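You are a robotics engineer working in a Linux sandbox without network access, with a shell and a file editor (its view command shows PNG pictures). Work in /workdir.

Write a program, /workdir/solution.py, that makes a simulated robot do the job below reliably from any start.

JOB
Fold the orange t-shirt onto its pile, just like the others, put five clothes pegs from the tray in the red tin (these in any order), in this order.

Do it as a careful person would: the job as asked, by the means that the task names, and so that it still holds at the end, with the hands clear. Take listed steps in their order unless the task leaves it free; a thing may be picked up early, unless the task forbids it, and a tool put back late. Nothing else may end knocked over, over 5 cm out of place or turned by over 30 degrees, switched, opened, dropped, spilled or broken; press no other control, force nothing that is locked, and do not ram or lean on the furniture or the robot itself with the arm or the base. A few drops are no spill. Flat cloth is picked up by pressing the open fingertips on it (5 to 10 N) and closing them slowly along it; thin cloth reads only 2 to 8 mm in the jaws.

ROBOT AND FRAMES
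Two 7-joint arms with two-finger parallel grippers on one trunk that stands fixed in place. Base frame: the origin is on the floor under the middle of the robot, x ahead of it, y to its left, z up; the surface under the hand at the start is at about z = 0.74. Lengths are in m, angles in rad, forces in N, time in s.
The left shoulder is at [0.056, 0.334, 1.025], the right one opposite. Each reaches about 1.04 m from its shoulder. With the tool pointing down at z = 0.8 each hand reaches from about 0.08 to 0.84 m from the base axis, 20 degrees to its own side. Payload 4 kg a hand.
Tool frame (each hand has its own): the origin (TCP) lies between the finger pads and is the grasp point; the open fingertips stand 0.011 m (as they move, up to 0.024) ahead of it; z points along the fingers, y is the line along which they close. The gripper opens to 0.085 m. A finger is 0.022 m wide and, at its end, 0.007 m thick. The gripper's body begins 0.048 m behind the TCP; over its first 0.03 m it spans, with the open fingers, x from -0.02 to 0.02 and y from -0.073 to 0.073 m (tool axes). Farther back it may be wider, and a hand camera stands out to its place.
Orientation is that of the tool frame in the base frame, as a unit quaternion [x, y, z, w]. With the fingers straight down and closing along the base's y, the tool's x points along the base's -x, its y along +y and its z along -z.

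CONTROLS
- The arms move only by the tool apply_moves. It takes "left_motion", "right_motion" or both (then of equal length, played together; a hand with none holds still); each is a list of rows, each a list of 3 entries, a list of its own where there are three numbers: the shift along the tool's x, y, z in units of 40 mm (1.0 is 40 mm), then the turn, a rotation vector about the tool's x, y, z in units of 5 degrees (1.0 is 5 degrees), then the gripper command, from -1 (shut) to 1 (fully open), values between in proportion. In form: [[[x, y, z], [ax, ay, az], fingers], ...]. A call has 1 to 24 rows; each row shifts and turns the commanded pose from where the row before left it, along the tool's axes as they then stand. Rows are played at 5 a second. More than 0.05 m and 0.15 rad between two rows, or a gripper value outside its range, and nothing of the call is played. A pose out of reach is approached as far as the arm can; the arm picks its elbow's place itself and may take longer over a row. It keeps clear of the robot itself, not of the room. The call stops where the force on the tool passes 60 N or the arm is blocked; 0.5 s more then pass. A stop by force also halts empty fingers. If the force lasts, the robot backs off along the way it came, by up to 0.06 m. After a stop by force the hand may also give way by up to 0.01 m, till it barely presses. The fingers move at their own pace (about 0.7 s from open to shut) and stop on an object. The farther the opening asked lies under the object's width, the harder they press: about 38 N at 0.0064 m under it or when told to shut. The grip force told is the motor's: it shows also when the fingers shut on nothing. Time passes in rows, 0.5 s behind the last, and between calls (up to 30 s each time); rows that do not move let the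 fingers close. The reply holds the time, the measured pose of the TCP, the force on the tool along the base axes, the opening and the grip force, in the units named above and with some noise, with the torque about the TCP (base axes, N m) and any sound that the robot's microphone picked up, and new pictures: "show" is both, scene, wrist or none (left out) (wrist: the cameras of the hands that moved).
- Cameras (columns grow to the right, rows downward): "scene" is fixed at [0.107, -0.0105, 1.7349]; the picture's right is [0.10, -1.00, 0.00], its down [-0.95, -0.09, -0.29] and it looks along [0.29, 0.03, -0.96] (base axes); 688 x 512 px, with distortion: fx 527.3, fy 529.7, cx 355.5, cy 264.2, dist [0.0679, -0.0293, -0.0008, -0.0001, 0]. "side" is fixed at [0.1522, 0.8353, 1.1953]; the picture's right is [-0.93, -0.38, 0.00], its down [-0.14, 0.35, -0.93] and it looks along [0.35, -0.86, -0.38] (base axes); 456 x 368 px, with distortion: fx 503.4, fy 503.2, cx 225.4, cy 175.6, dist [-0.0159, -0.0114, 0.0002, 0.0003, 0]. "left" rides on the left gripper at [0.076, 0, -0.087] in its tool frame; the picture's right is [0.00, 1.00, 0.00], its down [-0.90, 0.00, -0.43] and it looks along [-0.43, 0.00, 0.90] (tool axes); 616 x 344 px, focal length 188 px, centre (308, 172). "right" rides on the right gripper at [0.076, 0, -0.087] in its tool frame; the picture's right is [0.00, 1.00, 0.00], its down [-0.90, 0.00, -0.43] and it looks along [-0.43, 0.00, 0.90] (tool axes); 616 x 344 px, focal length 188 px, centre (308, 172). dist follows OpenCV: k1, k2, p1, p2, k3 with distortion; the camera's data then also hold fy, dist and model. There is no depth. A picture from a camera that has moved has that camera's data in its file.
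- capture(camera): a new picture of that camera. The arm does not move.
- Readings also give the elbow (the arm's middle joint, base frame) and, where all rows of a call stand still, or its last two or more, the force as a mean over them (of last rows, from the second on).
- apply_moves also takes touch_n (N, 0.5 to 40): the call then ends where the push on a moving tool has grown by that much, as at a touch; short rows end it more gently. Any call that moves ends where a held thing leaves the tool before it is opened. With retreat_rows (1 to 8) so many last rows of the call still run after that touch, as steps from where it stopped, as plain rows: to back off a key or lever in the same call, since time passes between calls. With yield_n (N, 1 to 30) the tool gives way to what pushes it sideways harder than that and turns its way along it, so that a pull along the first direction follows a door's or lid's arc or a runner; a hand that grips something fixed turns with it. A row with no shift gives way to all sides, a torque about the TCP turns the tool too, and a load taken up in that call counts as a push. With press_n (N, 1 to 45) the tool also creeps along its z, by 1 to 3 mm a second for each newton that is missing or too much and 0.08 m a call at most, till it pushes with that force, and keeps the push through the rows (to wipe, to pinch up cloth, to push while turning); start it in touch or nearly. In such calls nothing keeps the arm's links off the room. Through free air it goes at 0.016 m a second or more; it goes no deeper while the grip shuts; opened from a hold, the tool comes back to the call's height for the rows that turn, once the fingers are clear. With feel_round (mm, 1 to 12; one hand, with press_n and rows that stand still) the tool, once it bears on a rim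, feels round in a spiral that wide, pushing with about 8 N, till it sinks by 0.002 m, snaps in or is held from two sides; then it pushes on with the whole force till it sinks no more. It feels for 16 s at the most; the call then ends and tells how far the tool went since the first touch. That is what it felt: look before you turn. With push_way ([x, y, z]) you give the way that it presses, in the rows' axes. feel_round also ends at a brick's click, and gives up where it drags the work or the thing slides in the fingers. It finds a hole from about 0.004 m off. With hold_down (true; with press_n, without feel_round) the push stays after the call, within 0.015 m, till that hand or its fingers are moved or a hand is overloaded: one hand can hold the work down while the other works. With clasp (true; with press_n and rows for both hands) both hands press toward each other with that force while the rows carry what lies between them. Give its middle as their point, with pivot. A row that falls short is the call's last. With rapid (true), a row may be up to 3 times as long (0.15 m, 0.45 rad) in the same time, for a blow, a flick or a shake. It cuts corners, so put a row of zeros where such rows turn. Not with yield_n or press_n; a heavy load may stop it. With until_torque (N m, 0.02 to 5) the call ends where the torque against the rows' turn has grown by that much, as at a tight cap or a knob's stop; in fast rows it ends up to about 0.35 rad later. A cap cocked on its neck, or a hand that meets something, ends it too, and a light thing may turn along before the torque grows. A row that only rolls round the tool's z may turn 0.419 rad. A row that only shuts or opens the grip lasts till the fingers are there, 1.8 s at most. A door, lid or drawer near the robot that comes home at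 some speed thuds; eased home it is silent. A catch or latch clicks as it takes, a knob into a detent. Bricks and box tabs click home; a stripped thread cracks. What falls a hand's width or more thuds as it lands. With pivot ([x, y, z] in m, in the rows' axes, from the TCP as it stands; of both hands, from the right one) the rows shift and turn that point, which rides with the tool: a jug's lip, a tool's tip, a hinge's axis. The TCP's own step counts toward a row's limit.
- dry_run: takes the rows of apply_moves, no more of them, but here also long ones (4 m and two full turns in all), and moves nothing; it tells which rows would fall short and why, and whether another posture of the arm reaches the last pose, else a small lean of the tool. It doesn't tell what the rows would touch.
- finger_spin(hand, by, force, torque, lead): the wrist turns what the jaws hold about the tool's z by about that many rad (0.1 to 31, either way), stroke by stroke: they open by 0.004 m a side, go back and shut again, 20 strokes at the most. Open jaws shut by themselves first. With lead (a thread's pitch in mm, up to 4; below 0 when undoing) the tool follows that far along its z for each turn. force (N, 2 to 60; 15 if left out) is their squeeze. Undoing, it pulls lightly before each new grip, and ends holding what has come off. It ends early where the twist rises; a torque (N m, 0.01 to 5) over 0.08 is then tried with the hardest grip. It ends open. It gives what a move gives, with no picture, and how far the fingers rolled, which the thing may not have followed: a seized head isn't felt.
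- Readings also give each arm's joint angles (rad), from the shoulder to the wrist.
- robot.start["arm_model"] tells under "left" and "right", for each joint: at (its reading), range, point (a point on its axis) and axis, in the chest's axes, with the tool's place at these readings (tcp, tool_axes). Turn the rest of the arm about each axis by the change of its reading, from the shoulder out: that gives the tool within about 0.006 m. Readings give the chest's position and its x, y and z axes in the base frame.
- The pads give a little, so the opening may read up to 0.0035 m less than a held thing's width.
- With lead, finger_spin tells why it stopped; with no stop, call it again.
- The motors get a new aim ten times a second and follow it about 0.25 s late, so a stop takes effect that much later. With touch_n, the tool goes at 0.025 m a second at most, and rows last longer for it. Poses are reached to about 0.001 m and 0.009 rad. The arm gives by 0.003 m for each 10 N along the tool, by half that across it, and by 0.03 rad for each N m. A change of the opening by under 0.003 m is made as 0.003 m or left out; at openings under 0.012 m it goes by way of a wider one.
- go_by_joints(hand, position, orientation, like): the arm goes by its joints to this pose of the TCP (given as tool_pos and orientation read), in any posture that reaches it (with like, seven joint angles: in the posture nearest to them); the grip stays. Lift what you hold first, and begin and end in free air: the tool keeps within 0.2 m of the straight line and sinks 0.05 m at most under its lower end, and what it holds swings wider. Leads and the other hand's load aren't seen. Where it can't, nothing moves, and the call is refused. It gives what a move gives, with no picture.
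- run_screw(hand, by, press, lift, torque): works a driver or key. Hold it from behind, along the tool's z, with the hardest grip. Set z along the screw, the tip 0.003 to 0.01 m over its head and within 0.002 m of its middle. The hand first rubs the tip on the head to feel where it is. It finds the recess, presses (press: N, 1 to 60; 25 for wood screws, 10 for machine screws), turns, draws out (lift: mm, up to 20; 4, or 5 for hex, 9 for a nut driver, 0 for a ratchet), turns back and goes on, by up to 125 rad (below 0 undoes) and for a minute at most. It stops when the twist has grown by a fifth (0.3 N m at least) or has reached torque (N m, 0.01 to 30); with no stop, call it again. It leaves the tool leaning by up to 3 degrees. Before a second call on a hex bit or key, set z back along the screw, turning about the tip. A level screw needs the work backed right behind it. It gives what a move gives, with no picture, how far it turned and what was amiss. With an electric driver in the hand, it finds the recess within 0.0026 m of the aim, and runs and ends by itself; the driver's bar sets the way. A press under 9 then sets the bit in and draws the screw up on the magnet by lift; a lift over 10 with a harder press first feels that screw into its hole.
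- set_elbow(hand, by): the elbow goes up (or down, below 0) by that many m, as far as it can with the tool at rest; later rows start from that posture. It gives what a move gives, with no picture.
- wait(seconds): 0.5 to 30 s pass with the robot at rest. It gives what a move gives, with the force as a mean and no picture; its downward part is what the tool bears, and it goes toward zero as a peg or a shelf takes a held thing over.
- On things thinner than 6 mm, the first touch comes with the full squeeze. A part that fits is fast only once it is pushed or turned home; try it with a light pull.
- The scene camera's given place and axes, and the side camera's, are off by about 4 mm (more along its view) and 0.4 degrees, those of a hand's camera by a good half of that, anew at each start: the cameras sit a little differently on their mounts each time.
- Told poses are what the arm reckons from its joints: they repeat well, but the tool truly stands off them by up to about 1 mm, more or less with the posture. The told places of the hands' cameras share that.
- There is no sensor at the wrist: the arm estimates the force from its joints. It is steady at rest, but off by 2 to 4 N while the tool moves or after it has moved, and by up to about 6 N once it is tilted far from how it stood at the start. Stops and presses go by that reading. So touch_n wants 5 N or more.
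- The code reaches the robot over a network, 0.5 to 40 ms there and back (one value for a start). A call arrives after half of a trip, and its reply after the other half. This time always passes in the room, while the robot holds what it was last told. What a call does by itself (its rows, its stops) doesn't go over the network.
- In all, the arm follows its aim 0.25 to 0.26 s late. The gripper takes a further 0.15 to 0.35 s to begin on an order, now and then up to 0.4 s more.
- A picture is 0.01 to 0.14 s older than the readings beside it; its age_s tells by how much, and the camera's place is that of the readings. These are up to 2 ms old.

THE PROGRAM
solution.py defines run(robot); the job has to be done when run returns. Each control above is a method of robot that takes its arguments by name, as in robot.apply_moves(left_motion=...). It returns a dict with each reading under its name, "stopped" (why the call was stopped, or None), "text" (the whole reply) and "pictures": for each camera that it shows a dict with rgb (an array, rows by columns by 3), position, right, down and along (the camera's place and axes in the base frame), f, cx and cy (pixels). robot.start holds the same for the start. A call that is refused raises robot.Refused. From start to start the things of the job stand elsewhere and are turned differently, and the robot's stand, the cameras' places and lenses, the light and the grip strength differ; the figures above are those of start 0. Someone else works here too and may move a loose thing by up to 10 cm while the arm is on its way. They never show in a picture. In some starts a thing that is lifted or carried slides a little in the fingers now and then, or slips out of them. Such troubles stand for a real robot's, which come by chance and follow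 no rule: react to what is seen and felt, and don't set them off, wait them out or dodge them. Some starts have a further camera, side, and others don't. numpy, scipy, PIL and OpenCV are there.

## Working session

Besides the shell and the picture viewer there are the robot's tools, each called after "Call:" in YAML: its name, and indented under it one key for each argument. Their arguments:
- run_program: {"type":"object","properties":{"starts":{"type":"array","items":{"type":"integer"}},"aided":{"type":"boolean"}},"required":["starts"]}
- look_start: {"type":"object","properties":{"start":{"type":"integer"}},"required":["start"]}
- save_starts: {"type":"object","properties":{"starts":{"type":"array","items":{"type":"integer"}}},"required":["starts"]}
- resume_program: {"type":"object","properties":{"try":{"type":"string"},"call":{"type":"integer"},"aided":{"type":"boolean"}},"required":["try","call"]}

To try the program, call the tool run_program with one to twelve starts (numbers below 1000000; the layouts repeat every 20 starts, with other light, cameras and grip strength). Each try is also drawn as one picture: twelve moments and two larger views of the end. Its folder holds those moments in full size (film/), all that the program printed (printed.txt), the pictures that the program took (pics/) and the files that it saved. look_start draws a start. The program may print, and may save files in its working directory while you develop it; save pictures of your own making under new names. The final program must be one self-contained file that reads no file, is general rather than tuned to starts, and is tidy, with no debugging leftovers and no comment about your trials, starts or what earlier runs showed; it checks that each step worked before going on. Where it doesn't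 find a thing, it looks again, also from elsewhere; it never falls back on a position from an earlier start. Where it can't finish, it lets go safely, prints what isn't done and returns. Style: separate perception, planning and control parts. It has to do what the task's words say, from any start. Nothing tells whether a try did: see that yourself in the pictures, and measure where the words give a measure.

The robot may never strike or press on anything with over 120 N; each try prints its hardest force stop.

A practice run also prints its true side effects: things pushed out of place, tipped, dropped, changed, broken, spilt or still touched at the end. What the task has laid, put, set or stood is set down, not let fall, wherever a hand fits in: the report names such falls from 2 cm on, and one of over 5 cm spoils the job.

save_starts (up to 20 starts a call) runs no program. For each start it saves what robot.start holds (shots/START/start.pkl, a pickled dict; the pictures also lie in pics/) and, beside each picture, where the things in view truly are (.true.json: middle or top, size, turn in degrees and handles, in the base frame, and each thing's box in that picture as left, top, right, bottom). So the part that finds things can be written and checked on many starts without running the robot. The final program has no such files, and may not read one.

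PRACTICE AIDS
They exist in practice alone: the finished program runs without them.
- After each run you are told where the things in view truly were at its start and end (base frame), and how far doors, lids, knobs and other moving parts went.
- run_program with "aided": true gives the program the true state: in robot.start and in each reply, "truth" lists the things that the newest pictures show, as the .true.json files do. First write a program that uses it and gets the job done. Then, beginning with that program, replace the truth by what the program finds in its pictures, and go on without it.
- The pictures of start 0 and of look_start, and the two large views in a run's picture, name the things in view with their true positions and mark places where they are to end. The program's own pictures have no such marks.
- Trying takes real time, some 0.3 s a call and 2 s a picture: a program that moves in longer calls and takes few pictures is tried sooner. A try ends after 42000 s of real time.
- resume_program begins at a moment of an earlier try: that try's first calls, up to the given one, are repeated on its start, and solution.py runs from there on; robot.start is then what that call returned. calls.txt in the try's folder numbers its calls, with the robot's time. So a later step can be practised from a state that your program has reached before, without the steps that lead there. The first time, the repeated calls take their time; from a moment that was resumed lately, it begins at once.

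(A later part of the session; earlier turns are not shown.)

View /tmp/a.jpg

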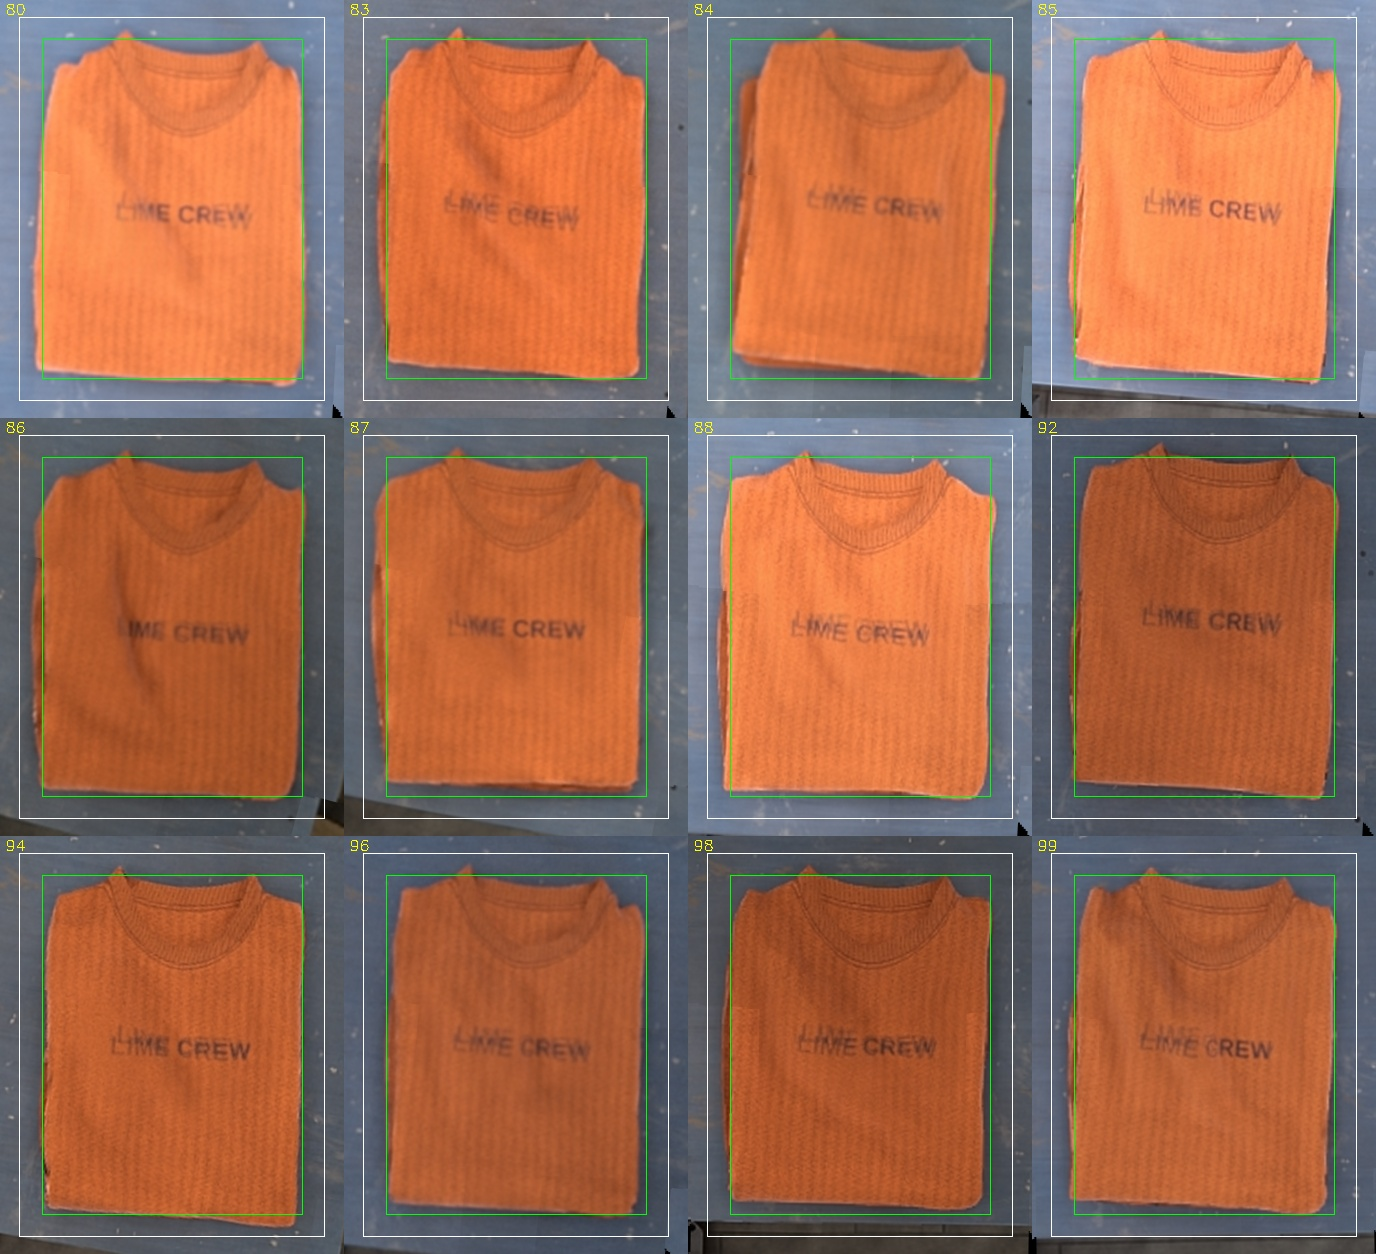

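```bash
cd /workdir; wc -l src/*.py; cat src/a_head.py src/e_job.py
```

```text
   73 src/a_head.py
  192 src/b_see.py
  304 src/c_plan.py
  147 src/d_ctl.py
  243 src/e_job.py
  959 total
"""Fold the orange t-shirt onto its pile, then put the five clothes pegs from the tray in the red tin."""
from contextlib import suppress
from dataclasses import dataclass, replace
from itertools import product

import cv2
import numpy as np
from scipy import ndimage
from scipy.spatial.transform import Rotation

HANDS = ('left', 'right')
UP = np.array([0., 0., 1.])
TABLE = 0.74        # height of the work surface
WIDE = 0.085        # widest opening of a gripper
TIP = 0.024         # the shut fingertips, ahead of the TCP
LAYER = 0.0035      # what one ply of loose cloth adds to a stack


class Failed(Exception):
    """A step could not be completed."""


# ======================================================================== geometry

def heading(deg):
    return np.array([np.cos(np.radians(deg)), np.sin(np.radians(deg)), 0.])


def azimuth(v):
    return np.degrees(np.arctan2(v[1], v[0]))


def wrap(deg, period=360.):
    return (deg + period / 2) % period - period / 2


def apart(a, b):
    """The distance between two points, seen from above."""
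    return np.hypot(a[0] - b[0], a[1] - b[1])


def turn(axis, deg):
    return Rotation.from_rotvec(np.radians(deg) * np.asarray(axis) / np.linalg.norm(axis)).as_matrix()


def raised(point, z):
    return np.array([point[0], point[1], z])


def tool_axes(facing, lean=0., toward=None):
    """Fingers down, camera on the side `facing`; then the fingers lean to `toward` (or to `facing`)."""
    x = heading(facing)
    upright = np.column_stack([x, np.cross(x, UP), -UP])
    return turn(np.cross(heading(facing if toward is None else toward), UP), lean) @ upright


@dataclass
class Frame:
    """A frame on the table: u runs along `yaw`, v to the left of it."""
    origin: np.ndarray
    yaw: float

    def at(self, u, v, z=TABLE):
        return raised(self.origin + u * heading(self.yaw) + v * heading(self.yaw + 90), z)

    def local(self, points):
        offset = np.asarray(points)[..., :2] - self.origin[:2]
        return offset @ heading(self.yaw)[:2], offset @ heading(self.yaw + 90)[:2]

    def turned_near(self, yaw, period):
        """The same frame of a thing that looks alike after each turn by `period`, with its u near to `yaw`."""
        return Frame(self.origin, yaw + wrap(self.yaw - yaw, period))



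# ======================================================================== the job

PARK = Way(np.array([.42, .22, 1.05]), tool_axes(-30, 10), WIDE)    # the left hand, out of the way


class ShirtJob:
    """Folds the shirt, which lies back up, and draws it onto its pile."""
    SEARCH = ((.72, -.25), (.55, -.7), (.55, 0.), (.35, -.45))

    def __init__(self, hands):
        self.hands, self.arms = hands, hands.arms

    def run(self):
        shirt, pile = self.survey()
        width = pile.outline.flank(1) - pile.outline.flank(-1)
        shirt = self.fold_side(shirt, 1, width / 2)
        shirt = self.fold_side(shirt, -1, (shirt.flank(1) - 1.5 * width) / 2)
        packet = self.fold_across(shirt, pile.outline.length)
        pile = self.look_at_pile(pile.outline.frame.origin, pile.top)
        stage = pile.staging()
        self.tow(Tow(self.arms['right'], packet, stage, pile))
        packet = self.look_at_packet(stage.origin, stage.yaw, packet.length)
        self.tow(Tow(self.arms['right'], packet, pile.outline.frame, pile))
        overhang = self.look(pile.outline.frame.origin, .36, pile.top + 3 * LAYER).overhang(pile.outline)
        if overhang > .025:
            print('Not done: the t-shirt stands %.0f cm over the edge of its pile.' % (100 * overhang))

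    def view(self, point, height):
        self.hands.travel({'left': PARK, 'right': plan_view(self.arms['right'], point, height)})
        return self.hands.picture('right')

    def look(self, point, size, z):
        """The outline of the cloth that lies about a point; more views are taken till all of it is seen."""
        pictures, piece = [], None
        for ahead, aside in ((.2, 0), (-.28, .2), (-.28, -.2), (0, -.4), (0, .4)):
            pictures.append(self.view(point + np.array([ahead * size, aside * size, 0]), z + .2 + .52 * size))
            if len(pictures) > 2:
                piece = min(TopView(pictures, z).pieces(), default=None, key=lambda p: apart(p.frame.origin, point))
                if piece and piece.hidden < .03:
                    break
        if piece is None:
            raise Failed('no cloth is to be seen near %s' % np.round(point, 2))
        return piece

    def look_at_pile(self, middle, top):
        return Pile(self.look(middle, .36, top - .008), top)

    def look_at_packet(self, middle, yaw, length):
        outline = self.look(middle, .38, TABLE + 4 * LAYER)
        if max(outline.length, outline.width) > length + .1:
            raise Failed('the t-shirt does not lie folded in two')
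        return Packet.measured(outline, yaw, length)

    def survey(self):
        """Find the spread shirt and the pile, and feel how high the pile is."""
        hands, overview = self.hands, plan_view(self.arms['right'], (.55, -.42), 1.3, slant=-10)
        hands.untwist('left', PARK)
        hands.untwist('right', overview)
        hands.travel({'left': PARK, 'right': overview})
        pictures = [hands.picture('right')]
        for point in self.SEARCH:
            pictures.append(self.view(point, 1.27))
            pieces = TopView(pictures, TABLE + 2 * LAYER).pieces()
            if len(pieces) > 1 and pieces[1].hidden < .25:
                break
        if len(pieces) < 2:
            raise Failed('the t-shirt and its pile were not both found')
        middle = pieces[1].frame.origin
        hands.move({'right': [Way(raised(middle, TABLE + .12), tool_axes(-20), .04)]})
        hands.rise('right', TABLE + .06)
        top = hands.touch_down('right') + .002
        hands.rise('right', top + .1)
        pile = self.look_at_pile(middle, top)
        return self.look(pieces[0].frame.origin, .7, TABLE + LAYER), pile

    def take(self, pinches):
        """Pinch the cloth up with all these hands or with none; one that stays empty tries again farther in."""
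        missing = pinches
        for _ in range(2):
            self.hands.pinch(missing)
            missing = {hand: pinch.deeper() for hand, pinch in missing.items() if not self.hands.holds(hand)}
            if not missing:
                return True
            self.hands.let_go(missing)
        self.hands.let_go(pinches)
        return False

    def fold_side(self, shirt, sign, edge):
        """Fold one side in, and again if part of it is still seen outside the edge."""
        hands = self.hands
        for attempt in range(4):
            fold = plan_side_fold(self.arms, shirt, sign, edge)
            if not fold.ways:
                return shirt
            if attempt == 3:
                raise Failed('a side of the t-shirt does not stay folded')
            if self.take(fold.pinches):
                if not hands.move(fold.ways, .17):
                    hands.move(fold.part(fold.reached(hands.tip), None), .17)
                hands.let_go(fold.ways, fold.strokes)
            middle = shirt.frame.at(0, -.11 if sign > 0 else 0)
            shirt = self.look(middle, .7, TABLE + 2 * LAYER).within(shirt.frame)

    def fold_across(self, strip, length):
        """Fold the strip in two; if a shoulder slips on the way, the other is laid back and the fold begun anew."""
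        hands = self.hands
        strip.square_to(strip.frame.yaw)
        for _ in range(3):
            slide = plan_draw_nearer(self.arms, strip)
            if slide:
                hands.shove('left', slide, 6)
                strip = self.look(strip.frame.origin, .7, TABLE + 2 * LAYER)
            fold = plan_cross_fold(self.arms, strip, length)
            if self.take(fold.pinches):
                hands.move(fold.ways, .17)
                reached = fold.reached(hands.tip)
                landing = reached >= len(fold.ways['left']) - 3
                hands.move(fold.part(reached, None, 1 if landing else -1), .17)
                hands.let_go(HANDS)
                if landing:
                    return self.look_at_packet(strip.frame.at(-.12, 0), strip.frame.yaw + 180, length)
            strip = self.look(strip.frame.origin, .7, TABLE + 2 * LAYER)
        raise Failed('the shoulders of the t-shirt could not be carried over')

    def tow(self, tow):
        """Draw the packet along its course; if the corner is lost, see how far it came and take it again."""
        hands, passed = self.hands, 0
        for _ in range(4):
            plan = tow.carry(passed)
            if self.take(plan.pinches):
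                if hands.move(plan.ways, .14):
                    return hands.let_go(plan.ways, plan.strokes)
                hands.let_go(plan.ways)
            pictures = [self.view(tow.frames[k].origin, 1.25) for k in (0, len(tow.frames) // 2, -1)]
            passed = tow.progress(TopView(pictures, TABLE + 4 * LAYER))
            if passed == len(tow.frames) - 1:
                return
        raise Failed('the folded t-shirt could not be drawn to its place')


class PegJob:
    """Takes the pegs to the tin one by one, with the left hand."""
    HAND = 'left'
    SEARCH = ((0, 0, .34), (0, 0, .46), (.18, 0, .34), (-.1, .1, .38), (0, -.18, .34), (0, .18, .34))

    def __init__(self, hands):
        self.hands, self.arm = hands, hands.arms[self.HAND]
        self.middle = self.arm.shoulder + (.42, -.14, 0)

    def run(self):
        failures, inside = 0, 0
        while failures < 8:
            tin, inside, loose = self.survey(inside)
            if inside >= len(SLOTS):
                return
            if not loose:
                break
            loose.sort(key=lambda peg: apart(peg.origin, tin.origin))
            done = self.pick(loose[failures % len(loose)], tin) and self.place(tin, inside)
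            inside, failures = inside + done, failures + (not done)
        raise Failed('only %d of the %d pegs are in the tin' % (inside, len(SLOTS)))

    def survey(self, placed):
        """The tin, the number of pegs in it, and the pegs outside; looks from elsewhere while any is missing."""
        views = []
        for ahead, aside, height in self.SEARCH:
            point = self.middle + (ahead, aside, 0)
            self.hands.travel({self.HAND: plan_view(self.arm, point + (0, .14, 0), TABLE + height, -90)})
            picture = self.hands.picture(self.HAND)
            tin, pegs = find_tin(picture, point, .33), find_pegs(picture, point, .33)
            if tin:
                loose = [peg for peg in pegs if not TIN.covers(tin, peg.origin)]
                inside = min(max(len(pegs) - len(loose), placed), max(0, len(SLOTS) - len(loose)))
                views.append((tin, inside, loose))
                if inside + len(loose) >= len(SLOTS):
                    break
        if not views:
            raise Failed('the red tin was not found')
        return max(views, key=lambda view: view[1] + len(view[2]))

    def hover(self, place, height=HOVER, opening=None):
        """Bring the fingers over a place and take a picture there."""
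        self.hands.move({self.HAND: [replace(plan_hover(self.arm, place, height), opening=opening)]})
        return self.hands.picture(self.HAND)

    def pick(self, peg, tin):
        """Centre the fingers on the peg by looking, take it and lift it; returns whether it is held."""
        hands, peg = self.hands, peg.turned_near(-50, 180)
        for _ in range(4):
            seen = find_pegs(self.hover(peg, opening=PEG_OPENING), peg.origin, .11)
            seen = [other.turned_near(peg.yaw, 180) for other in seen if not TIN.covers(tin, other.origin)]
            if not seen:
                return False
            expected, peg = peg, min(seen, key=lambda other: apart(other.origin, peg.origin))
            if apart(peg.origin, expected.origin) < .008:
                break
        hands.move({self.HAND: [plan_hover(self.arm, peg)]})
        height = hands.touch_down(self.HAND)
        if TABLE + .007 < height < PEG.top:     # a finger stands on a wall or a neighbour
            hands.rise(self.HAND, height + .002)
            hands.grip(self.HAND, PEG.width + .007)
            height = hands.touch_down(self.HAND)
        if height < PEG.top + .015:
            hands.rise(self.HAND, height + .003)
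            hands.grip(self.HAND, 0.)
        hands.rise(self.HAND, HOVER)
        return hands.holds(self.HAND)

    def place(self, tin, number):
        """Follow the tin by looking, set the peg down in it and let go; returns whether that was done."""
        hands, height = self.hands, OVERLOOK
        for _ in range(8):
            picture = self.hover(plan_slot(tin, number), height)
            if not hands.holds(self.HAND):
                return False
            seen = find_tin(picture, tin.origin, .14)
            if seen is None:
                height = min(height + .08, OVERLOOK + .24)
                continue
            settled = apart(seen.origin, tin.origin) < .03
            tin, height = seen, OVERLOOK
            if settled:
                hands.move({self.HAND: [plan_hover(self.arm, plan_slot(tin, number))]}, .12)
                inside = hands.touch_down(self.HAND) < TIN.top - .008
                if inside:
                    hands.grip(self.HAND, hands.width(self.HAND) + .008)
                hands.rise(self.HAND, HOVER)
                if inside:
                    return True
        raise Failed('the peg could not be set down in the tin')


def run(robot):
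    hands, left_to_do = Hands(robot), ['fold the t-shirt onto its pile', 'put the pegs in the tin']
    try:
        for job in (ShirtJob, PegJob):
            job(hands).run()
            left_to_do.pop(0)
    except (Failed, robot.Refused) as reason:
        print('Not done: %s (%s).' % (' and '.join(left_to_do), reason))
    hands.withdraw()
```

```bash
cd /workdir; cat src/c_plan.py
```

```text
# ======================================================================== planning

class Arm:
    """One arm's kinematics: what it reaches, and in which posture."""
    HAND = .3335                # wrist to fingertips
    NEAR, FAR = .29, .715       # comfortable distances from shoulder to wrist
    SPAN = .96                  # how far out from the shoulder the fingers still work on the table

    def __init__(self, start, hand):
        model, chest = start['arm_model'][hand], np.array(start['chest position'])
        self.angles, self.limits = np.array(model['at']), np.array(model['range'])
        self.points, self.tcp = np.array(model['point']) + chest, np.array(model['tcp']) + chest
        self.axes = np.array(model['axis']) / np.linalg.norm(model['axis'], axis=1, keepdims=True)
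        self.tool = Rotation.from_matrix(np.array(model['tool_axes']).T).as_matrix()
        self.shoulder = raised(self.points[0], self.points[1, 2])

    def forward(self, angles):
        rotation, shift, points, axes = np.eye(3), np.zeros(3), [], []
        for point, axis, change in zip(self.points, self.axes, angles - self.angles):
            points.append(rotation @ point + shift)
            axes.append(rotation @ axis)
            step = Rotation.from_rotvec(axis * change).as_matrix()
            rotation, shift = rotation @ step, shift + rotation @ (point - step @ point)
        return rotation @ self.tcp + shift, rotation @ self.tool, np.array(points), np.array(axes)

    def posture(self, position, tool):
        """Joint angles for a pose of the TCP, with the elbow up and the wrist untwisted."""
        angles = np.array([0, .3, 0, 1.5, 0, 1.2, 0])
        for _ in range(60):
            at, now, points, axes = self.forward(angles)
            error = np.r_[position - at, .3 * Rotation.from_matrix(tool @ now.T).as_rotvec()]
            jacobian = np.vstack([np.cross(axes, at - points).T, .3 * axes.T])
            step = jacobian.T @ np.linalg.solve(jacobian @ jacobian.T + 1e-3 * np.eye(6), error)
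            angles = np.clip(angles + step * min(1, .3 / (np.abs(step).max() + 1e-9)), *self.limits.T)
        return angles

    def radius(self, point):
        return apart(point, self.shoulder)

    def bearing(self, point):
        return azimuth(point - self.shoulder)

    def reaches(self, tip, tool):
        return self.NEAR <= np.linalg.norm(tip - self.HAND * tool[:, 2] - self.shoulder) <= self.FAR

    def leaning(self, tip, facing, wish=0., toward=None):
        """Tool axes that reach the tip, with the lean nearest to the wish."""
        for lean in sorted(np.arange(-30., 56.), key=lambda a: abs(a - wish)):
            if self.reaches(tip, tool_axes(facing, lean, toward)):
                return tool_axes(facing, lean, toward)
        raise Failed('%s is out of reach' % np.round(tip, 2))

    def reaching(self, tip, facing, wish=0., toward=None):
        """The same, leaning in the plane of the arm."""
        return self.leaning(tip, facing, wish, self.bearing(tip) if toward is None else toward)


@dataclass
class Way:
    """A waypoint of the fingertips; what is left out stays as it is."""
    tip: np.ndarray = None
    tool: np.ndarray = None
    opening: float = None

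    def backed(self, distance):
        return replace(self, tip=self.tip - distance * self.tool[:, 2])


def clearance(tool, opening):
    """How far the point TIP lies over the lowest edge of the fingers."""
    return tool[2, 2] * .013 * (opening / WIDE) ** 2.3 + .011 * abs(tool[2, 0]) + (opening / 2 + .007) * abs(tool[2, 1])


def skimming(tip, tool, opening):
    """The waypoint at which the lowest edge of the fingers is as high as `tip`."""
    return Way(tip + UP * clearance(tool, opening), tool)


@dataclass
class Pinch:
    """One finger pins the cloth at `anchor`; the other starts off its edge and sweeps the edge up to it."""
    anchor: np.ndarray
    outward: float      # azimuth from the pinning finger to the sweeping one
    tool: np.ndarray
    opening: float
    plies: int

    def way(self, opening, height=0.):
        """The hand at this opening, with its fingertips that far over the squeezed cloth."""
        rise = clearance(self.tool, opening) + .001 * self.plies + height
        return Way(self.anchor + heading(self.outward) * opening / 2 + UP * rise, self.tool, opening)

    def deeper(self):
        return replace(self, anchor=self.anchor - heading(self.outward) * .012, opening=self.opening + .008)


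@dataclass
class Carry:
    """For each hand: where it takes the cloth, its way, and maybe the end of a stroke that smooths the pinch out."""
    pinches: dict
    ways: dict
    strokes: dict

    def reached(self, tip_of):
        """The number of the waypoint that the hands are nearest to."""
        return int(np.argmin(np.sum([[np.linalg.norm(way.tip - tip_of(hand)) for way in ways]
                                     for hand, ways in self.ways.items()], axis=0)))

    def part(self, *limits):
        return {hand: ways[slice(*limits)] for hand, ways in self.ways.items()}


def arch(start, end, height, steps=8):
    """Points on half an ellipse."""
    return [start + (end - start) * (1 - np.cos(a)) / 2 + UP * height * np.sin(a)
            for a in np.linspace(0, np.pi, steps + 1)[1:]]


BITE = .035     # how far in from its edge flat cloth is pinned
AJAR = .035     # the opening at which cloth is let go


def plan_side_fold(arms, shirt, sign, edge):
    """Fold in the hem corner and the sleeve of the left (+1) or right (-1) side, if they lie beyond v = edge."""
    frame, fold = shirt.frame, Carry({}, {}, {})
    hem_v = shirt.flank(sign, -.42, -.3) - sign * .015
    hem = frame.at(shirt.end(-1, hem_v - sign * .02, .02) + BITE, hem_v)
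    cuff = frame.at(*shirt.extreme(sign * 80)) - heading(frame.yaw + sign * 92) * (BITE + .006)
    near_hand, far_hand = HANDS if arms['right'].radius(cuff) < Arm.SPAN else HANDS[::-1]
    own_side = 1 if near_hand == 'left' else -1
    for hand, anchor, facing, lean, outward, slack, plies in (
            (near_hand, hem, -90 * own_side, 0 if sign == own_side else 45, 180, .024, 3.5),
            (far_hand, cuff, sign * 20, 0, sign * 110, .011, 5 - 2 * sign)):
        arm, facing, (u, v) = arms[hand], frame.yaw + facing, frame.local(anchor)
        if sign * (v - edge) < .04 or (anchor is cuff and u < 0):
            continue
        fold.pinches[hand] = Pinch(anchor, frame.yaw + outward, arm.leaning(anchor, facing, lean), .05, 2)
        line, height = edge + sign * slack, TABLE + plies * LAYER
        tips = arch(anchor + UP * .005, frame.at(u, 2 * line - v, height + .005), .6 * abs(v - line))
        tips.append(frame.at(u, 2 * line - v - sign * .06, height))
        *fold.ways[hand], stroke = (skimming(tip, arm.reaching(tip, facing, lean, facing if lean else None), AJAR)
                                    for tip in tips)
        if anchor is hem:       # stroking a cuff would push the finger into its opening
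            fold.strokes[hand] = stroke
    return fold


def shoulder_points(strip):
    """Where the strip is pinned for the cross fold: just inside its two shoulder corners."""
    return {hand: strip.frame.at(*strip.extreme(sign * 50)) - heading(strip.frame.yaw + sign * 45) * (BITE + .01)
            for hand, sign in zip(HANDS, (1, -1))}


def plan_draw_nearer(arms, strip):
    """Slide the strip toward the robot till both hands reach its shoulders; None if they do already."""
    frame, points = strip.frame, shoulder_points(strip)
    for distance in np.arange(0, .15, .005):
        if all(arms[hand].reaches(points[hand] - heading(frame.yaw) * distance, tool_axes(frame.yaw - sign * 45, 54))
               for hand, sign in zip(HANDS, (1, -1))):
            break
    if distance == 0:
        return None
    start = frame.at(.07 + distance / 2 - strip.length / 2, 0)
    press = Pinch(start, 0, arms['left'].leaning(start, -90, 15), 0., 2).way(0, .003)
    return [press, replace(press, tip=press.tip - heading(frame.yaw) * (distance + .015))]


def plan_cross_fold(arms, strip, length):
    """Lay the collar end over the hem, so that the upper half gets this length.

    Lifting the shoulders first draws the strip away from the table's edge; the hands then turn on their way,
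    so that the collar lands flat.
    """
    lift, low = .2, .13         # the shoulders' heights as they set out and before they land
    bend, drawn = .035, .076    # the length that the bend takes up, and how far the lifting draws the strip
    frame, fold = strip.frame, Carry({}, {}, {})
    for (hand, anchor), sign in zip(shoulder_points(strip).items(), (1, -1)):
        arm, facing, (u, v) = arms[hand], frame.yaw - sign * 45, frame.local(anchor)
        pinch = fold.pinches[hand] = Pinch(anchor, facing + sign * 90, arm.leaning(anchor, facing), .05, 4)
        travel = 2 * (length + bend - (strip.length / 2 - u)) - drawn
        steps = [(0, .025), (0, lift / 2), (0, lift),
                 *((f * (travel - .07), lift - (lift - low) * f ** 2) for f in np.linspace(.1, 1, 10)),
                 (travel - .025, .8 * low), (travel, 6 * LAYER)]
        fold.ways[hand] = []
        for along, up in steps:
            tip = frame.at(u - along, v, TABLE + up)
            tools = (turn(heading(now), sign * 15 * share) @ tool_axes(now, lean)
                     for share in np.linspace(min(1, along / .3), 0, 21)
                     for now in [facing - sign * 50 * share] for lean in np.arange(35., 56.))
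            fold.ways[hand].append(skimming(tip, next((tool for tool in tools if arm.reaches(tip, tool)), pinch.tool), AJAR))
    return fold


@dataclass
class Packet:
    """The folded shirt: its frame lies at its middle, with u toward the collar."""
    frame: Frame
    length: float
    width: float

    @classmethod
    def measured(cls, outline, yaw, length):
        """The packet of this length whose collar points roughly to `yaw`, placed by its fold and its flanks."""
        outline.square_to(outline.frame.turned_near(yaw, 90).yaw)
        left, right = outline.flank(1, -.4, .25), outline.flank(-1, -.4, .25)
        fold = np.median([outline.end(-1, v) for v in np.linspace(right + .02, left - .02, 9)])
        return cls(Frame(outline.frame.at(fold + length / 2, (left + right) / 2), outline.frame.yaw), length, left - right)


@dataclass
class Pile:
    outline: Outline
    top: float

    def covers(self, points):
        return Kind(self.outline.length, self.outline.width, self.top).covers(self.outline.frame, points)

    def surface(self, point):
        """The height of what lies under a point: the pile or the table."""
        return self.top if self.covers(point) else TABLE

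    def staging(self):
        """Where the packet waits: off the far left corner, half turned toward the pile."""
        return Frame(self.outline.frame.at(.3, .325), self.outline.frame.yaw + 48)


class Tow:
    """The packet is drawn by a corner of its fold, and then follows the hand as a trailer follows a car."""
    BITE, OPENING, INSET = .04, .062, .028
    HELD = .022         # from the fold to the jaws that hold it
    TRAIL = .24         # from the held corner to the axle, the point that never moves sideways

    def __init__(self, arm, packet, goal, pile):
        self.arm, self.pile, self.shape = arm, pile, Kind(packet.length, packet.width, TABLE)
        self.hitch = np.array([self.HELD - packet.length / 2, self.INSET - packet.width / 2])
        self.skew = azimuth(self.hitch)
        self.axle = self.hitch - self.TRAIL * heading(self.skew)[:2]
        self.frames = self.course(packet.frame, goal)

    def course(self, first, last):
        """The packet's frames along a gentle curve that swings little to the left."""
        start, end = first.at(*self.axle), last.at(*self.axle)
        t, curves = np.linspace(0, 1, 200)[:, None], []
        for lead, tail in product(apart(start, end) * np.linspace(.15, 1.2, 15), repeat=2):
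            second, third = start + lead * heading(first.yaw + self.skew), end - tail * heading(last.yaw + self.skew)
            points = (1 - t) ** 3 * start + 3 * t * (1 - t) * ((1 - t) * second + t * third) + t ** 3 * end
            steps = np.gradient(points, axis=0, edge_order=2)
            headings = np.unwrap(np.arctan2(steps[:, 1], steps[:, 0]))
            bends, runs = np.abs(np.gradient(headings)), np.linalg.norm(steps, axis=1)
            cost = np.max(bends / runs) + 100 * points[:, 1].max()
            curves.append((cost, points, np.degrees(headings) - self.skew, np.cumsum(runs + self.TRAIL * bends)))
        _, points, yaws, progress = min(curves, key=lambda curve: curve[0])
        stations = np.searchsorted(progress, np.linspace(0, progress[-1], 2 + int(progress[-1] / .023)))
        return [Frame(Frame(points[i], yaws[i]).at(*-self.axle), yaws[i]) for i in stations]

    def progress(self, view):
        """The number of the frame at which a top view shows the packet."""
        evidence = np.where(view.cloth, 1, -1) * view.seen * ~self.pile.covers(view.grid)
        return int(np.argmax([evidence[self.shape.covers(frame, view.grid)].sum() for frame in self.frames]))

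    def carry(self, passed):
        """The rest of the tow, once so many of its frames are passed."""
        frames, pile = self.frames[passed:], self.pile
        anchor = frames[0].at(self.hitch[0] - self.HELD + self.BITE, self.hitch[1])
        anchor = raised(anchor, pile.surface(anchor))
        pinch = Pinch(anchor, frames[0].yaw + 180, self.arm.leaning(anchor, frames[0].yaw - 90), self.OPENING, 8)
        landing, ways = pile.surface(frames[-1].origin), []
        for frame in frames:
            tip = frame.at(*self.hitch, landing + (.017 if frame is frames[-1] else .025 if landing == TABLE else .035))
            tool = turn(UP, frame.yaw - frames[0].yaw) @ pinch.tool     # a change of lean would twist the packet
            ways.append(skimming(tip, tool if self.arm.reaches(tip, tool) else self.arm.reaching(tip, frame.yaw - 90), 0.))
        stroke = Way(ways[-1].tip - heading(frames[-1].yaw) * .03 + UP * .006, opening=.05)
        return Carry({'right': pinch}, {'right': ways}, {'right': stroke})


PEG_OPENING = .028
HOVER = TIN.top + .016      # fingertips and a held peg clear the tin at this height
OVERLOOK = HOVER + .08      # from here the camera sees all of the tin past the fingers
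SLOTS = ((-.029, 0), (.029, 0), (0, 0), (-.018, 90), (.018, 90))    # three abreast and two across them


def plan_hover(arm, place, height=HOVER):
    """The fingers over a peg's place, closing across it."""
    return Way(raised(place.origin, height), arm.reaching(raised(place.origin, TABLE), place.yaw))


def plan_slot(tin, number):
    """Where the next peg is to lie in the tin, when so many are in it."""
    aside, across = SLOTS[number]
    row = Frame(tin.origin, tin.turned_near(-75, 90).yaw + across)
    return Frame(row.at(0, aside), row.yaw)


def plan_view(arm, point, height, facing=0., slant=0.):
    """The hand's camera at this height over a point, looking down or slanting toward `facing`."""
    camera = raised(point, height)
    for lean in sorted(np.arange(-20., 60.), key=lambda a: abs(a - 25 - slant)):
        tool = tool_axes(facing, lean)
        tip = camera - tool @ (.076, 0, -.087 - TIP)
        if arm.reaches(tip, tool):
            return Way(tip, tool, WIDE)
    raise Failed('no view of %s' % np.round(point, 2))
```

```bash
cd /workdir; cat src/b_see.py src/d_ctl.py
```

```text
# ======================================================================== perception

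def project(picture, points):
    """Pixel coordinates of base-frame points in a hand camera's picture."""
    ray = points - np.asarray(picture['position'])
    depth = np.maximum(ray @ picture['along'], 1e-6)
    return (picture['f'] * (ray @ picture['right']) / depth + picture['cx'] - .5,
            picture['f'] * (ray @ picture['down']) / depth + picture['cy'] - .5)


def smoothed(picture):
    return cv2.GaussianBlur(picture['rgb'].astype(np.float32) / 255, (0, 0), .6)


def colours(picture):
    """Hue (degrees, -180 to 180), saturation, value and warmth (red against blue) of each pixel."""
    rgb = smoothed(picture)
    hue, saturation, value = cv2.split(cv2.cvtColor(rgb, cv2.COLOR_RGB2HSV))
    return wrap(hue), saturation, value, (rgb[..., 0] - rgb[..., 2]) / (rgb[..., 0] + rgb[..., 2] + .02)


def grown(mask, pixels):
    return ndimage.binary_dilation(mask, iterations=pixels)


def own_gripper(picture, wide_open=True):
    """The part of a hand camera's picture that its own gripper covers, wide open or at any opening."""
    inner = [(0, .63), (.46, .63), (.44, .48), (.3, .32), (.3, .09)] if wide_open else [(0, .07)]
    half = np.array([*inner, (.51, .07), (.74, .34), (.95, .39), (1.7, .8), (1.7, 1), (0, 1)])
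    mask = np.zeros(picture['rgb'].shape[:2], np.uint8)
    for side in (1, -1):
        corners = half * (side, 1) * picture['f'] + (picture['cx'], picture['cy'])
        cv2.fillPoly(mask, [corners.astype(np.int32)], 1)
    return mask > 0


def orange_pixels(picture):
    hue, saturation, value, warmth = colours(picture)
    core = ndimage.binary_opening((hue > 11) & (hue < 34) & (saturation > .48) & (value > .3))
    return grown(core, 2) & (warmth > .2) & (hue > 7)


class TopView:
    """The orange cloth on a level plane, merged from pictures."""
    STEP = .002
    X = np.arange(.05, 1.25, STEP)
    Y = np.arange(-1.15, .55, STEP)

    def __init__(self, pictures, z):
        self.grid = np.stack(np.broadcast_arrays(self.X[:, None], self.Y[None, :], z), axis=-1)
        votes, weights = 0., 0.
        for picture in pictures:
            column, row = (a.astype(np.float32) for a in project(picture, self.grid))
            orange = orange_pixels(picture)
            hidden = own_gripper(picture) & ~orange
            ray = self.grid - np.asarray(picture['position'])
            weight = cv2.remap((~hidden).astype(np.float32), column, row, cv2.INTER_LINEAR) > .99
            weight = weight * (ray[..., 2] / np.sum(ray ** 2, axis=-1)) ** 4
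            votes = votes + weight * cv2.remap(orange.astype(np.float32), column, row, cv2.INTER_LINEAR)
            weights = weights + weight
        self.seen = weights > 0
        self.cloth = ndimage.binary_fill_holes(votes > .5 * weights)

    def pieces(self):
        """The outline of each piece of cloth, largest first; pieces that barely touch are told apart."""
        cores, count = ndimage.label(ndimage.distance_transform_edt(self.cloth) * self.STEP > .05)
        distance, nearest = ndimage.distance_transform_edt(cores == 0, return_indices=True)
        labels = cores[tuple(nearest)] * (self.cloth & (distance * self.STEP < .1))
        pieces = []
        for k in range(1, count + 1):
            parts, _ = ndimage.label(ndimage.binary_opening(labels == k, iterations=2))
            mask = parts == parts[cores == k][0]
            cells = max(cv2.findContours(mask.astype(np.uint8), cv2.RETR_EXTERNAL, cv2.CHAIN_APPROX_NONE)[0], key=len)
            border = cells[:, 0, 1], cells[:, 0, 0]
            pieces.append(Outline(self.grid[border], mask.sum() * self.STEP ** 2, grown(~self.seen, 3)[border].mean()))
        return sorted(pieces, key=lambda piece: -piece.area)


class Outline:
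    """The border of a piece of cloth, in a frame at its middle that is square to its straight edges."""

    def __init__(self, border, area, hidden):
        self.border, self.area, self.hidden = border, area, hidden
        chords = np.roll(border, -20, axis=0) - np.roll(border, 20, axis=0)
        slopes = np.degrees(np.arctan2(chords[:, 1], chords[:, 0]))
        yaw = max(np.arange(-45., 45.), key=lambda a: np.exp(-(wrap(slopes - a, 90) / 4) ** 2).sum())
        off = wrap(slopes - yaw, 90)
        self.square_to(yaw + off[np.abs(off) < 7].mean())

    def square_to(self, yaw):
        rough = Frame(self.border.mean(0), yaw)
        u, v = rough.local(self.border)
        self.within(Frame(rough.at((u.min() + u.max()) / 2, (v.min() + v.max()) / 2), yaw))

    def within(self, frame):
        """Measure in this frame from now on."""
        self.frame, (self.u, self.v) = frame, frame.local(self.border)
        self.length, self.width = np.ptp(self.u), np.ptp(self.v)
        return self

    def side(self, sign, u, reach=.01):
        """The v of the left (+1) or right (-1) edge at u."""
        return sign * np.max(sign * self.v[np.abs(self.u - u) < reach], initial=0.)

    def end(self, sign, v, reach=.01):
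        """The u of the far (+1) or near (-1) edge at v."""
        return sign * np.max(sign * self.u[np.abs(self.v - v) < reach], initial=0.)

    def flank(self, sign, first=-.4, last=.4):
        """The typical v of the left (+1) or right (-1) edge, between two fractions of the length."""
        return np.median([self.side(sign, f * self.length) for f in np.linspace(first, last, 15)])

    def extreme(self, deg):
        """The (u, v) of the outermost point in the direction deg of the own frame."""
        outermost = np.argsort(self.u * heading(deg)[0] + self.v * heading(deg)[1])[-3:]
        return self.u[outermost].mean(), self.v[outermost].mean()

    def overhang(self, other):
        """How far this outline stands out beyond the other's bounds."""
        u, v = other.frame.local(self.border)
        return max(np.abs(u).max() - other.length / 2, np.abs(v).max() - other.width / 2)


@dataclass(frozen=True)
class Kind:
    """A kind of box-shaped thing: its size and the height of its top."""
    length: float
    width: float
    top: float

    def covers(self, frame, points):
        u, v = frame.local(points)
        return (np.abs(u) < self.length / 2) & (np.abs(v) < self.width / 2)


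PEG = Kind(.078, .014, TABLE + .019)
TIN = Kind(.13, .12, TABLE + .045)


def peg_evidence(picture):
    """+1 where a picture shows bare wood, paler and warmer than the table; 0 where the gripper hides it, else -1."""
    red, green, _ = cv2.split(smoothed(picture))
    warmth, gripper = colours(picture)[3], own_gripper(picture)
    pale = (red > 1.25 * np.median(red[~gripper])) & (green > .72 * red) & (green < 1.1 * red)
    wood = pale & ((warmth > np.percentile(warmth[~gripper], 30) + .17) | (red > .94))
    return np.where(wood, 1., np.where(gripper, 0., -1.))


def tin_evidence(picture):
    """+1 where a picture shows red, 0 where fingers or pegs may hide it, else -1."""
    hue, saturation, value, _ = colours(picture)
    red = (hue > -16) & (hue < 10) & (saturation > .3) & (value > .15)
    covered = own_gripper(picture, wide_open=False) | (peg_evidence(picture) > 0)
    return np.where(red, 1., np.where(covered, 0., -1.))


def find_boxes(picture, evidence, kind, middle, reach):
    """Frames of the things of a kind within reach of a point, best first.

    A thing scores 1 where the evidence is for it all along the inside of its border, and against it outside.
    """
    step, band = max(.001, reach / 150), .006
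    offsets = np.arange(-reach - kind.length / 2, reach + kind.length / 2, step)
    grid = np.stack(np.broadcast_arrays(middle[0] + offsets[:, None], middle[1] + offsets[None, :], kind.top), axis=-1)
    plan = cv2.remap(evidence.astype(np.float32), *(a.astype(np.float32) for a in project(picture, grid)), cv2.INTER_LINEAR)
    cells = step * np.arange(-int(.8 * kind.length / step), int(.8 * kind.length / step) + 1)
    cells = np.stack(np.meshgrid(cells, cells, indexing='ij'), axis=-1)
    score, yaw = np.full(plan.shape, -1.), np.zeros(plan.shape)
    for angle in np.arange(-90, 90, 3):
        u, v = Frame(np.zeros(3), angle).local(cells)
        outside = np.maximum(np.abs(u) - kind.length / 2, np.abs(v) - kind.width / 2) / band
        weights = -np.sin(np.pi * np.clip(outside / 1.5, -1, 1))
        weights /= 2 * np.where(weights > 0, weights[weights > 0].sum(), -weights[weights < 0].sum())
        match = cv2.filter2D(plan, -1, weights.astype(np.float32), borderType=cv2.BORDER_CONSTANT)
        yaw[match > score], score = angle, np.maximum(score, match)
    found = []
    while score.max() > .42:
        cell = np.unravel_index(score.argmax(), score.shape)
        found.append(Frame(raised(grid[cell], TABLE), yaw[cell]))
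        u, v = found[-1].local(grid)
        alike = np.abs(wrap(yaw - found[-1].yaw, 180)) < 40
        score[(np.abs(u) < np.where(alike, .8 * kind.length, kind.width)) & (np.abs(v) < kind.width)] = -1
    return found


def find_pegs(picture, middle, reach):
    return find_boxes(picture, peg_evidence(picture), PEG, middle, reach)


def find_tin(picture, middle, reach):
    return next(iter(find_boxes(picture, tin_evidence(picture), TIN, middle, reach)), None)


# ======================================================================== control

class Hands:
    """Moves the two hands along waypoints and takes their pictures."""
    ROW = .2    # seconds

    def __init__(self, robot):
        self.robot, self.state = robot, robot.start
        self.arms = {hand: Arm(robot.start, hand) for hand in HANDS}
        self.opening = {hand: WIDE for hand in HANDS}

    def tool(self, hand):
        return Rotation.from_quat(self.state[hand + '_orientation']).as_matrix()

    def tip(self, hand):
        return np.array(self.state[hand + '_tool_pos']) + TIP * self.tool(hand)[:, 2]

    def width(self, hand):
        return self.state[hand + '_width']

    def holds(self, hand):
        return self.opening[hand] == 0 and self.width(hand) > .0012

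    def picture(self, hand):
        return self.robot.capture(camera=hand)['pictures'][hand]

    def _rows(self, hand, path):
        position, tool, rows = np.array(self.state[hand + '_tool_pos']), self.tool(hand), []
        for way in path:
            target = way.tip - TIP * way.tool[:, 2]
            rows.append([(tool.T @ (target - position) / .04).tolist(),
                         (Rotation.from_matrix(tool.T @ way.tool).as_rotvec(degrees=True) / 5).tolist(),
                         float(np.clip(2 * way.opening / WIDE - 1, -1, 1))])
            position, tool = target, way.tool
        return rows

    def _sample(self, ways, speed, spin=.6):
        """Cut waypoints into rows; the hands pass their waypoints together."""
        now = {hand: Way(self.tip(hand), self.tool(hand), self.opening[hand]) for hand in ways}
        rows = []
        for stage in zip(*ways.values()):
            goals = {hand: replace(now[hand], **{k: v for k, v in vars(way).items() if v is not None})
                     for hand, way in zip(ways, stage)}
            turns = {hand: Rotation.from_matrix(now[hand].tool.T @ goals[hand].tool).as_rotvec() for hand in ways}
            seconds = max(max(np.linalg.norm(goals[hand].tip - now[hand].tip) / speed,
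                              np.linalg.norm(turns[hand]) / spin) for hand in ways)
            for f in np.linspace(0, 1, max(1, int(np.ceil(seconds / self.ROW - .11))) + 1)[1:]:
                rows.append({hand: Way(now[hand].tip * (1 - f) + goals[hand].tip * f,
                                       now[hand].tool @ Rotation.from_rotvec(turns[hand] * f).as_matrix(),
                                       goals[hand].opening) for hand in ways})
            now = goals
        return rows

    def move(self, ways, speed=.2, **options):
        """Play each hand's waypoints; returns whether they were played to their end.

        The motion ends early at a touch that was asked for, if a load is lost, or if an arm keeps falling short.
        """
        rows, loaded = self._sample(ways, speed), [hand for hand in ways if self.holds(hand)]
        for _ in range(len(rows) // 24 + 6):
            count, began = int(np.ceil(len(rows) / np.ceil(len(rows) / 24))), self.state['t']
            motions = {hand + '_motion': self._rows(hand, [row[hand] for row in rows[:count]]) for hand in ways}
            self.state = self.robot.apply_moves(**motions, **options)
            misses = [sum(np.linalg.norm(row[hand].tip - self.tip(hand)) for hand in ways) for row in rows[:count]]
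            if self.state['t'] - began < count * self.ROW + .4 or misses[-1] > .04:     # the call ended early
                count -= int(np.argmin(misses[::-1]))
            self.opening.update({hand: rows[count - 1][hand].opening for hand in ways})
            if any(self.opening[hand] == 0 and not self.holds(hand) for hand in loaded):
                return False
            if self.state['stopped'] and 'touch_n' in options:
                return False
            if self.state['stopped']:
                raise Failed('an arm was stopped: %s' % self.state['stopped'])
            rows = self._sample({hand: [row[hand] for row in rows[count:]] for hand in ways}, speed)
            if not rows:
                return True
        return False

    def untwist(self, hand, way):
        """If the arm is far from its natural posture for a pose in free air, take it there by its joints."""
        position = way.tip - TIP * way.tool[:, 2]
        natural = self.arms[hand].posture(position, way.tool)
        if np.abs(natural - self.state[hand + '_joint angles']).max() > 1.2:
            with suppress(self.robot.Refused):
                self.state = self.robot.go_by_joints(hand=hand, position=position.tolist(), like=natural.tolist(),
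                                                     orientation=Rotation.from_matrix(way.tool).as_quat().tolist())

    def travel(self, ways):
        """Take each hand to a pose in free air, and leave its arm untwisted there."""
        self.move({hand: [way] for hand, way in ways.items()})
        for hand, way in ways.items():
            self.untwist(hand, way)

    def rise(self, hand, z):
        self.move({hand: [Way(raised(self.tip(hand), z))]}, speed=.12)

    def grip(self, hand, opening):
        self.move({hand: [Way(opening=opening)]})

    def touch_down(self, hand, lowest=TABLE):
        """Lower the hand till it touches something; returns the height of its fingertips."""
        self.move({hand: [Way(raised(self.tip(hand), lowest))]}, speed=.05, touch_n=6)
        return self.tip(hand)[2]

    def _pushing_down(self, hands, force):
        down = -sum(self.tool(hand)[2] for hand in hands)
        return dict(press_n=force, push_way=(down / np.linalg.norm(down)).tolist())

    def pinch(self, pinches):
        """Press the open fingers on the cloth and close them along it."""
        self.move({hand: [p.way(p.opening, .03).backed(.08), p.way(p.opening, .03), p.way(p.opening, .003)]
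                   for hand, p in pinches.items()})
        steps = int(max(p.opening for p in pinches.values()) / .0055)
        shares = [1, 1, 1, *np.linspace(1, 0, steps + 1)[1:], 0]
        self.move({hand: [p.way(p.opening * share, .003) for share in shares] for hand, p in pinches.items()},
                  **self._pushing_down(pinches, 7))

    def lift_off(self, hands):
        self.move({hand: [Way(self.tip(hand) + UP * .03, self.tool(hand)).backed(back) for back in (.01, .08)]
                   for hand in hands})

    def let_go(self, hands, strokes=None):
        """Open the fingers, stroke the pinched cloth flat where asked to, and lift off."""
        opening = [Way(opening=AJAR), Way(), Way(), Way()]
        self.move({hand: opening + [(strokes or {}).get(hand, Way())] for hand in hands}, speed=.15)
        self.lift_off(hands)

    def shove(self, hand, ways, force):
        """Press the fingers on the cloth and take it along."""
        first = ways[0]
        above = replace(first, tip=first.tip + UP * .04)
        self.move({hand: [above.backed(.07), above, first]})
        self.move({hand: [Way()] * 4}, **self._pushing_down([hand], force))
        sunk = (self.tip(hand) - first.tip) * UP
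        self.move({hand: [replace(way, tip=way.tip + sunk) for way in ways[1:]]}, .12, **self._pushing_down([hand], force))
        self.lift_off([hand])

    def withdraw(self):
        """Set down whatever is held, and take both hands up."""
        for hand in HANDS:
            with suppress(Failed, self.robot.Refused):
                if self.holds(hand):
                    self.touch_down(hand)
                    self.grip(hand, PEG_OPENING)
                self.rise(hand, max(self.tip(hand)[2], TABLE + .2))
```

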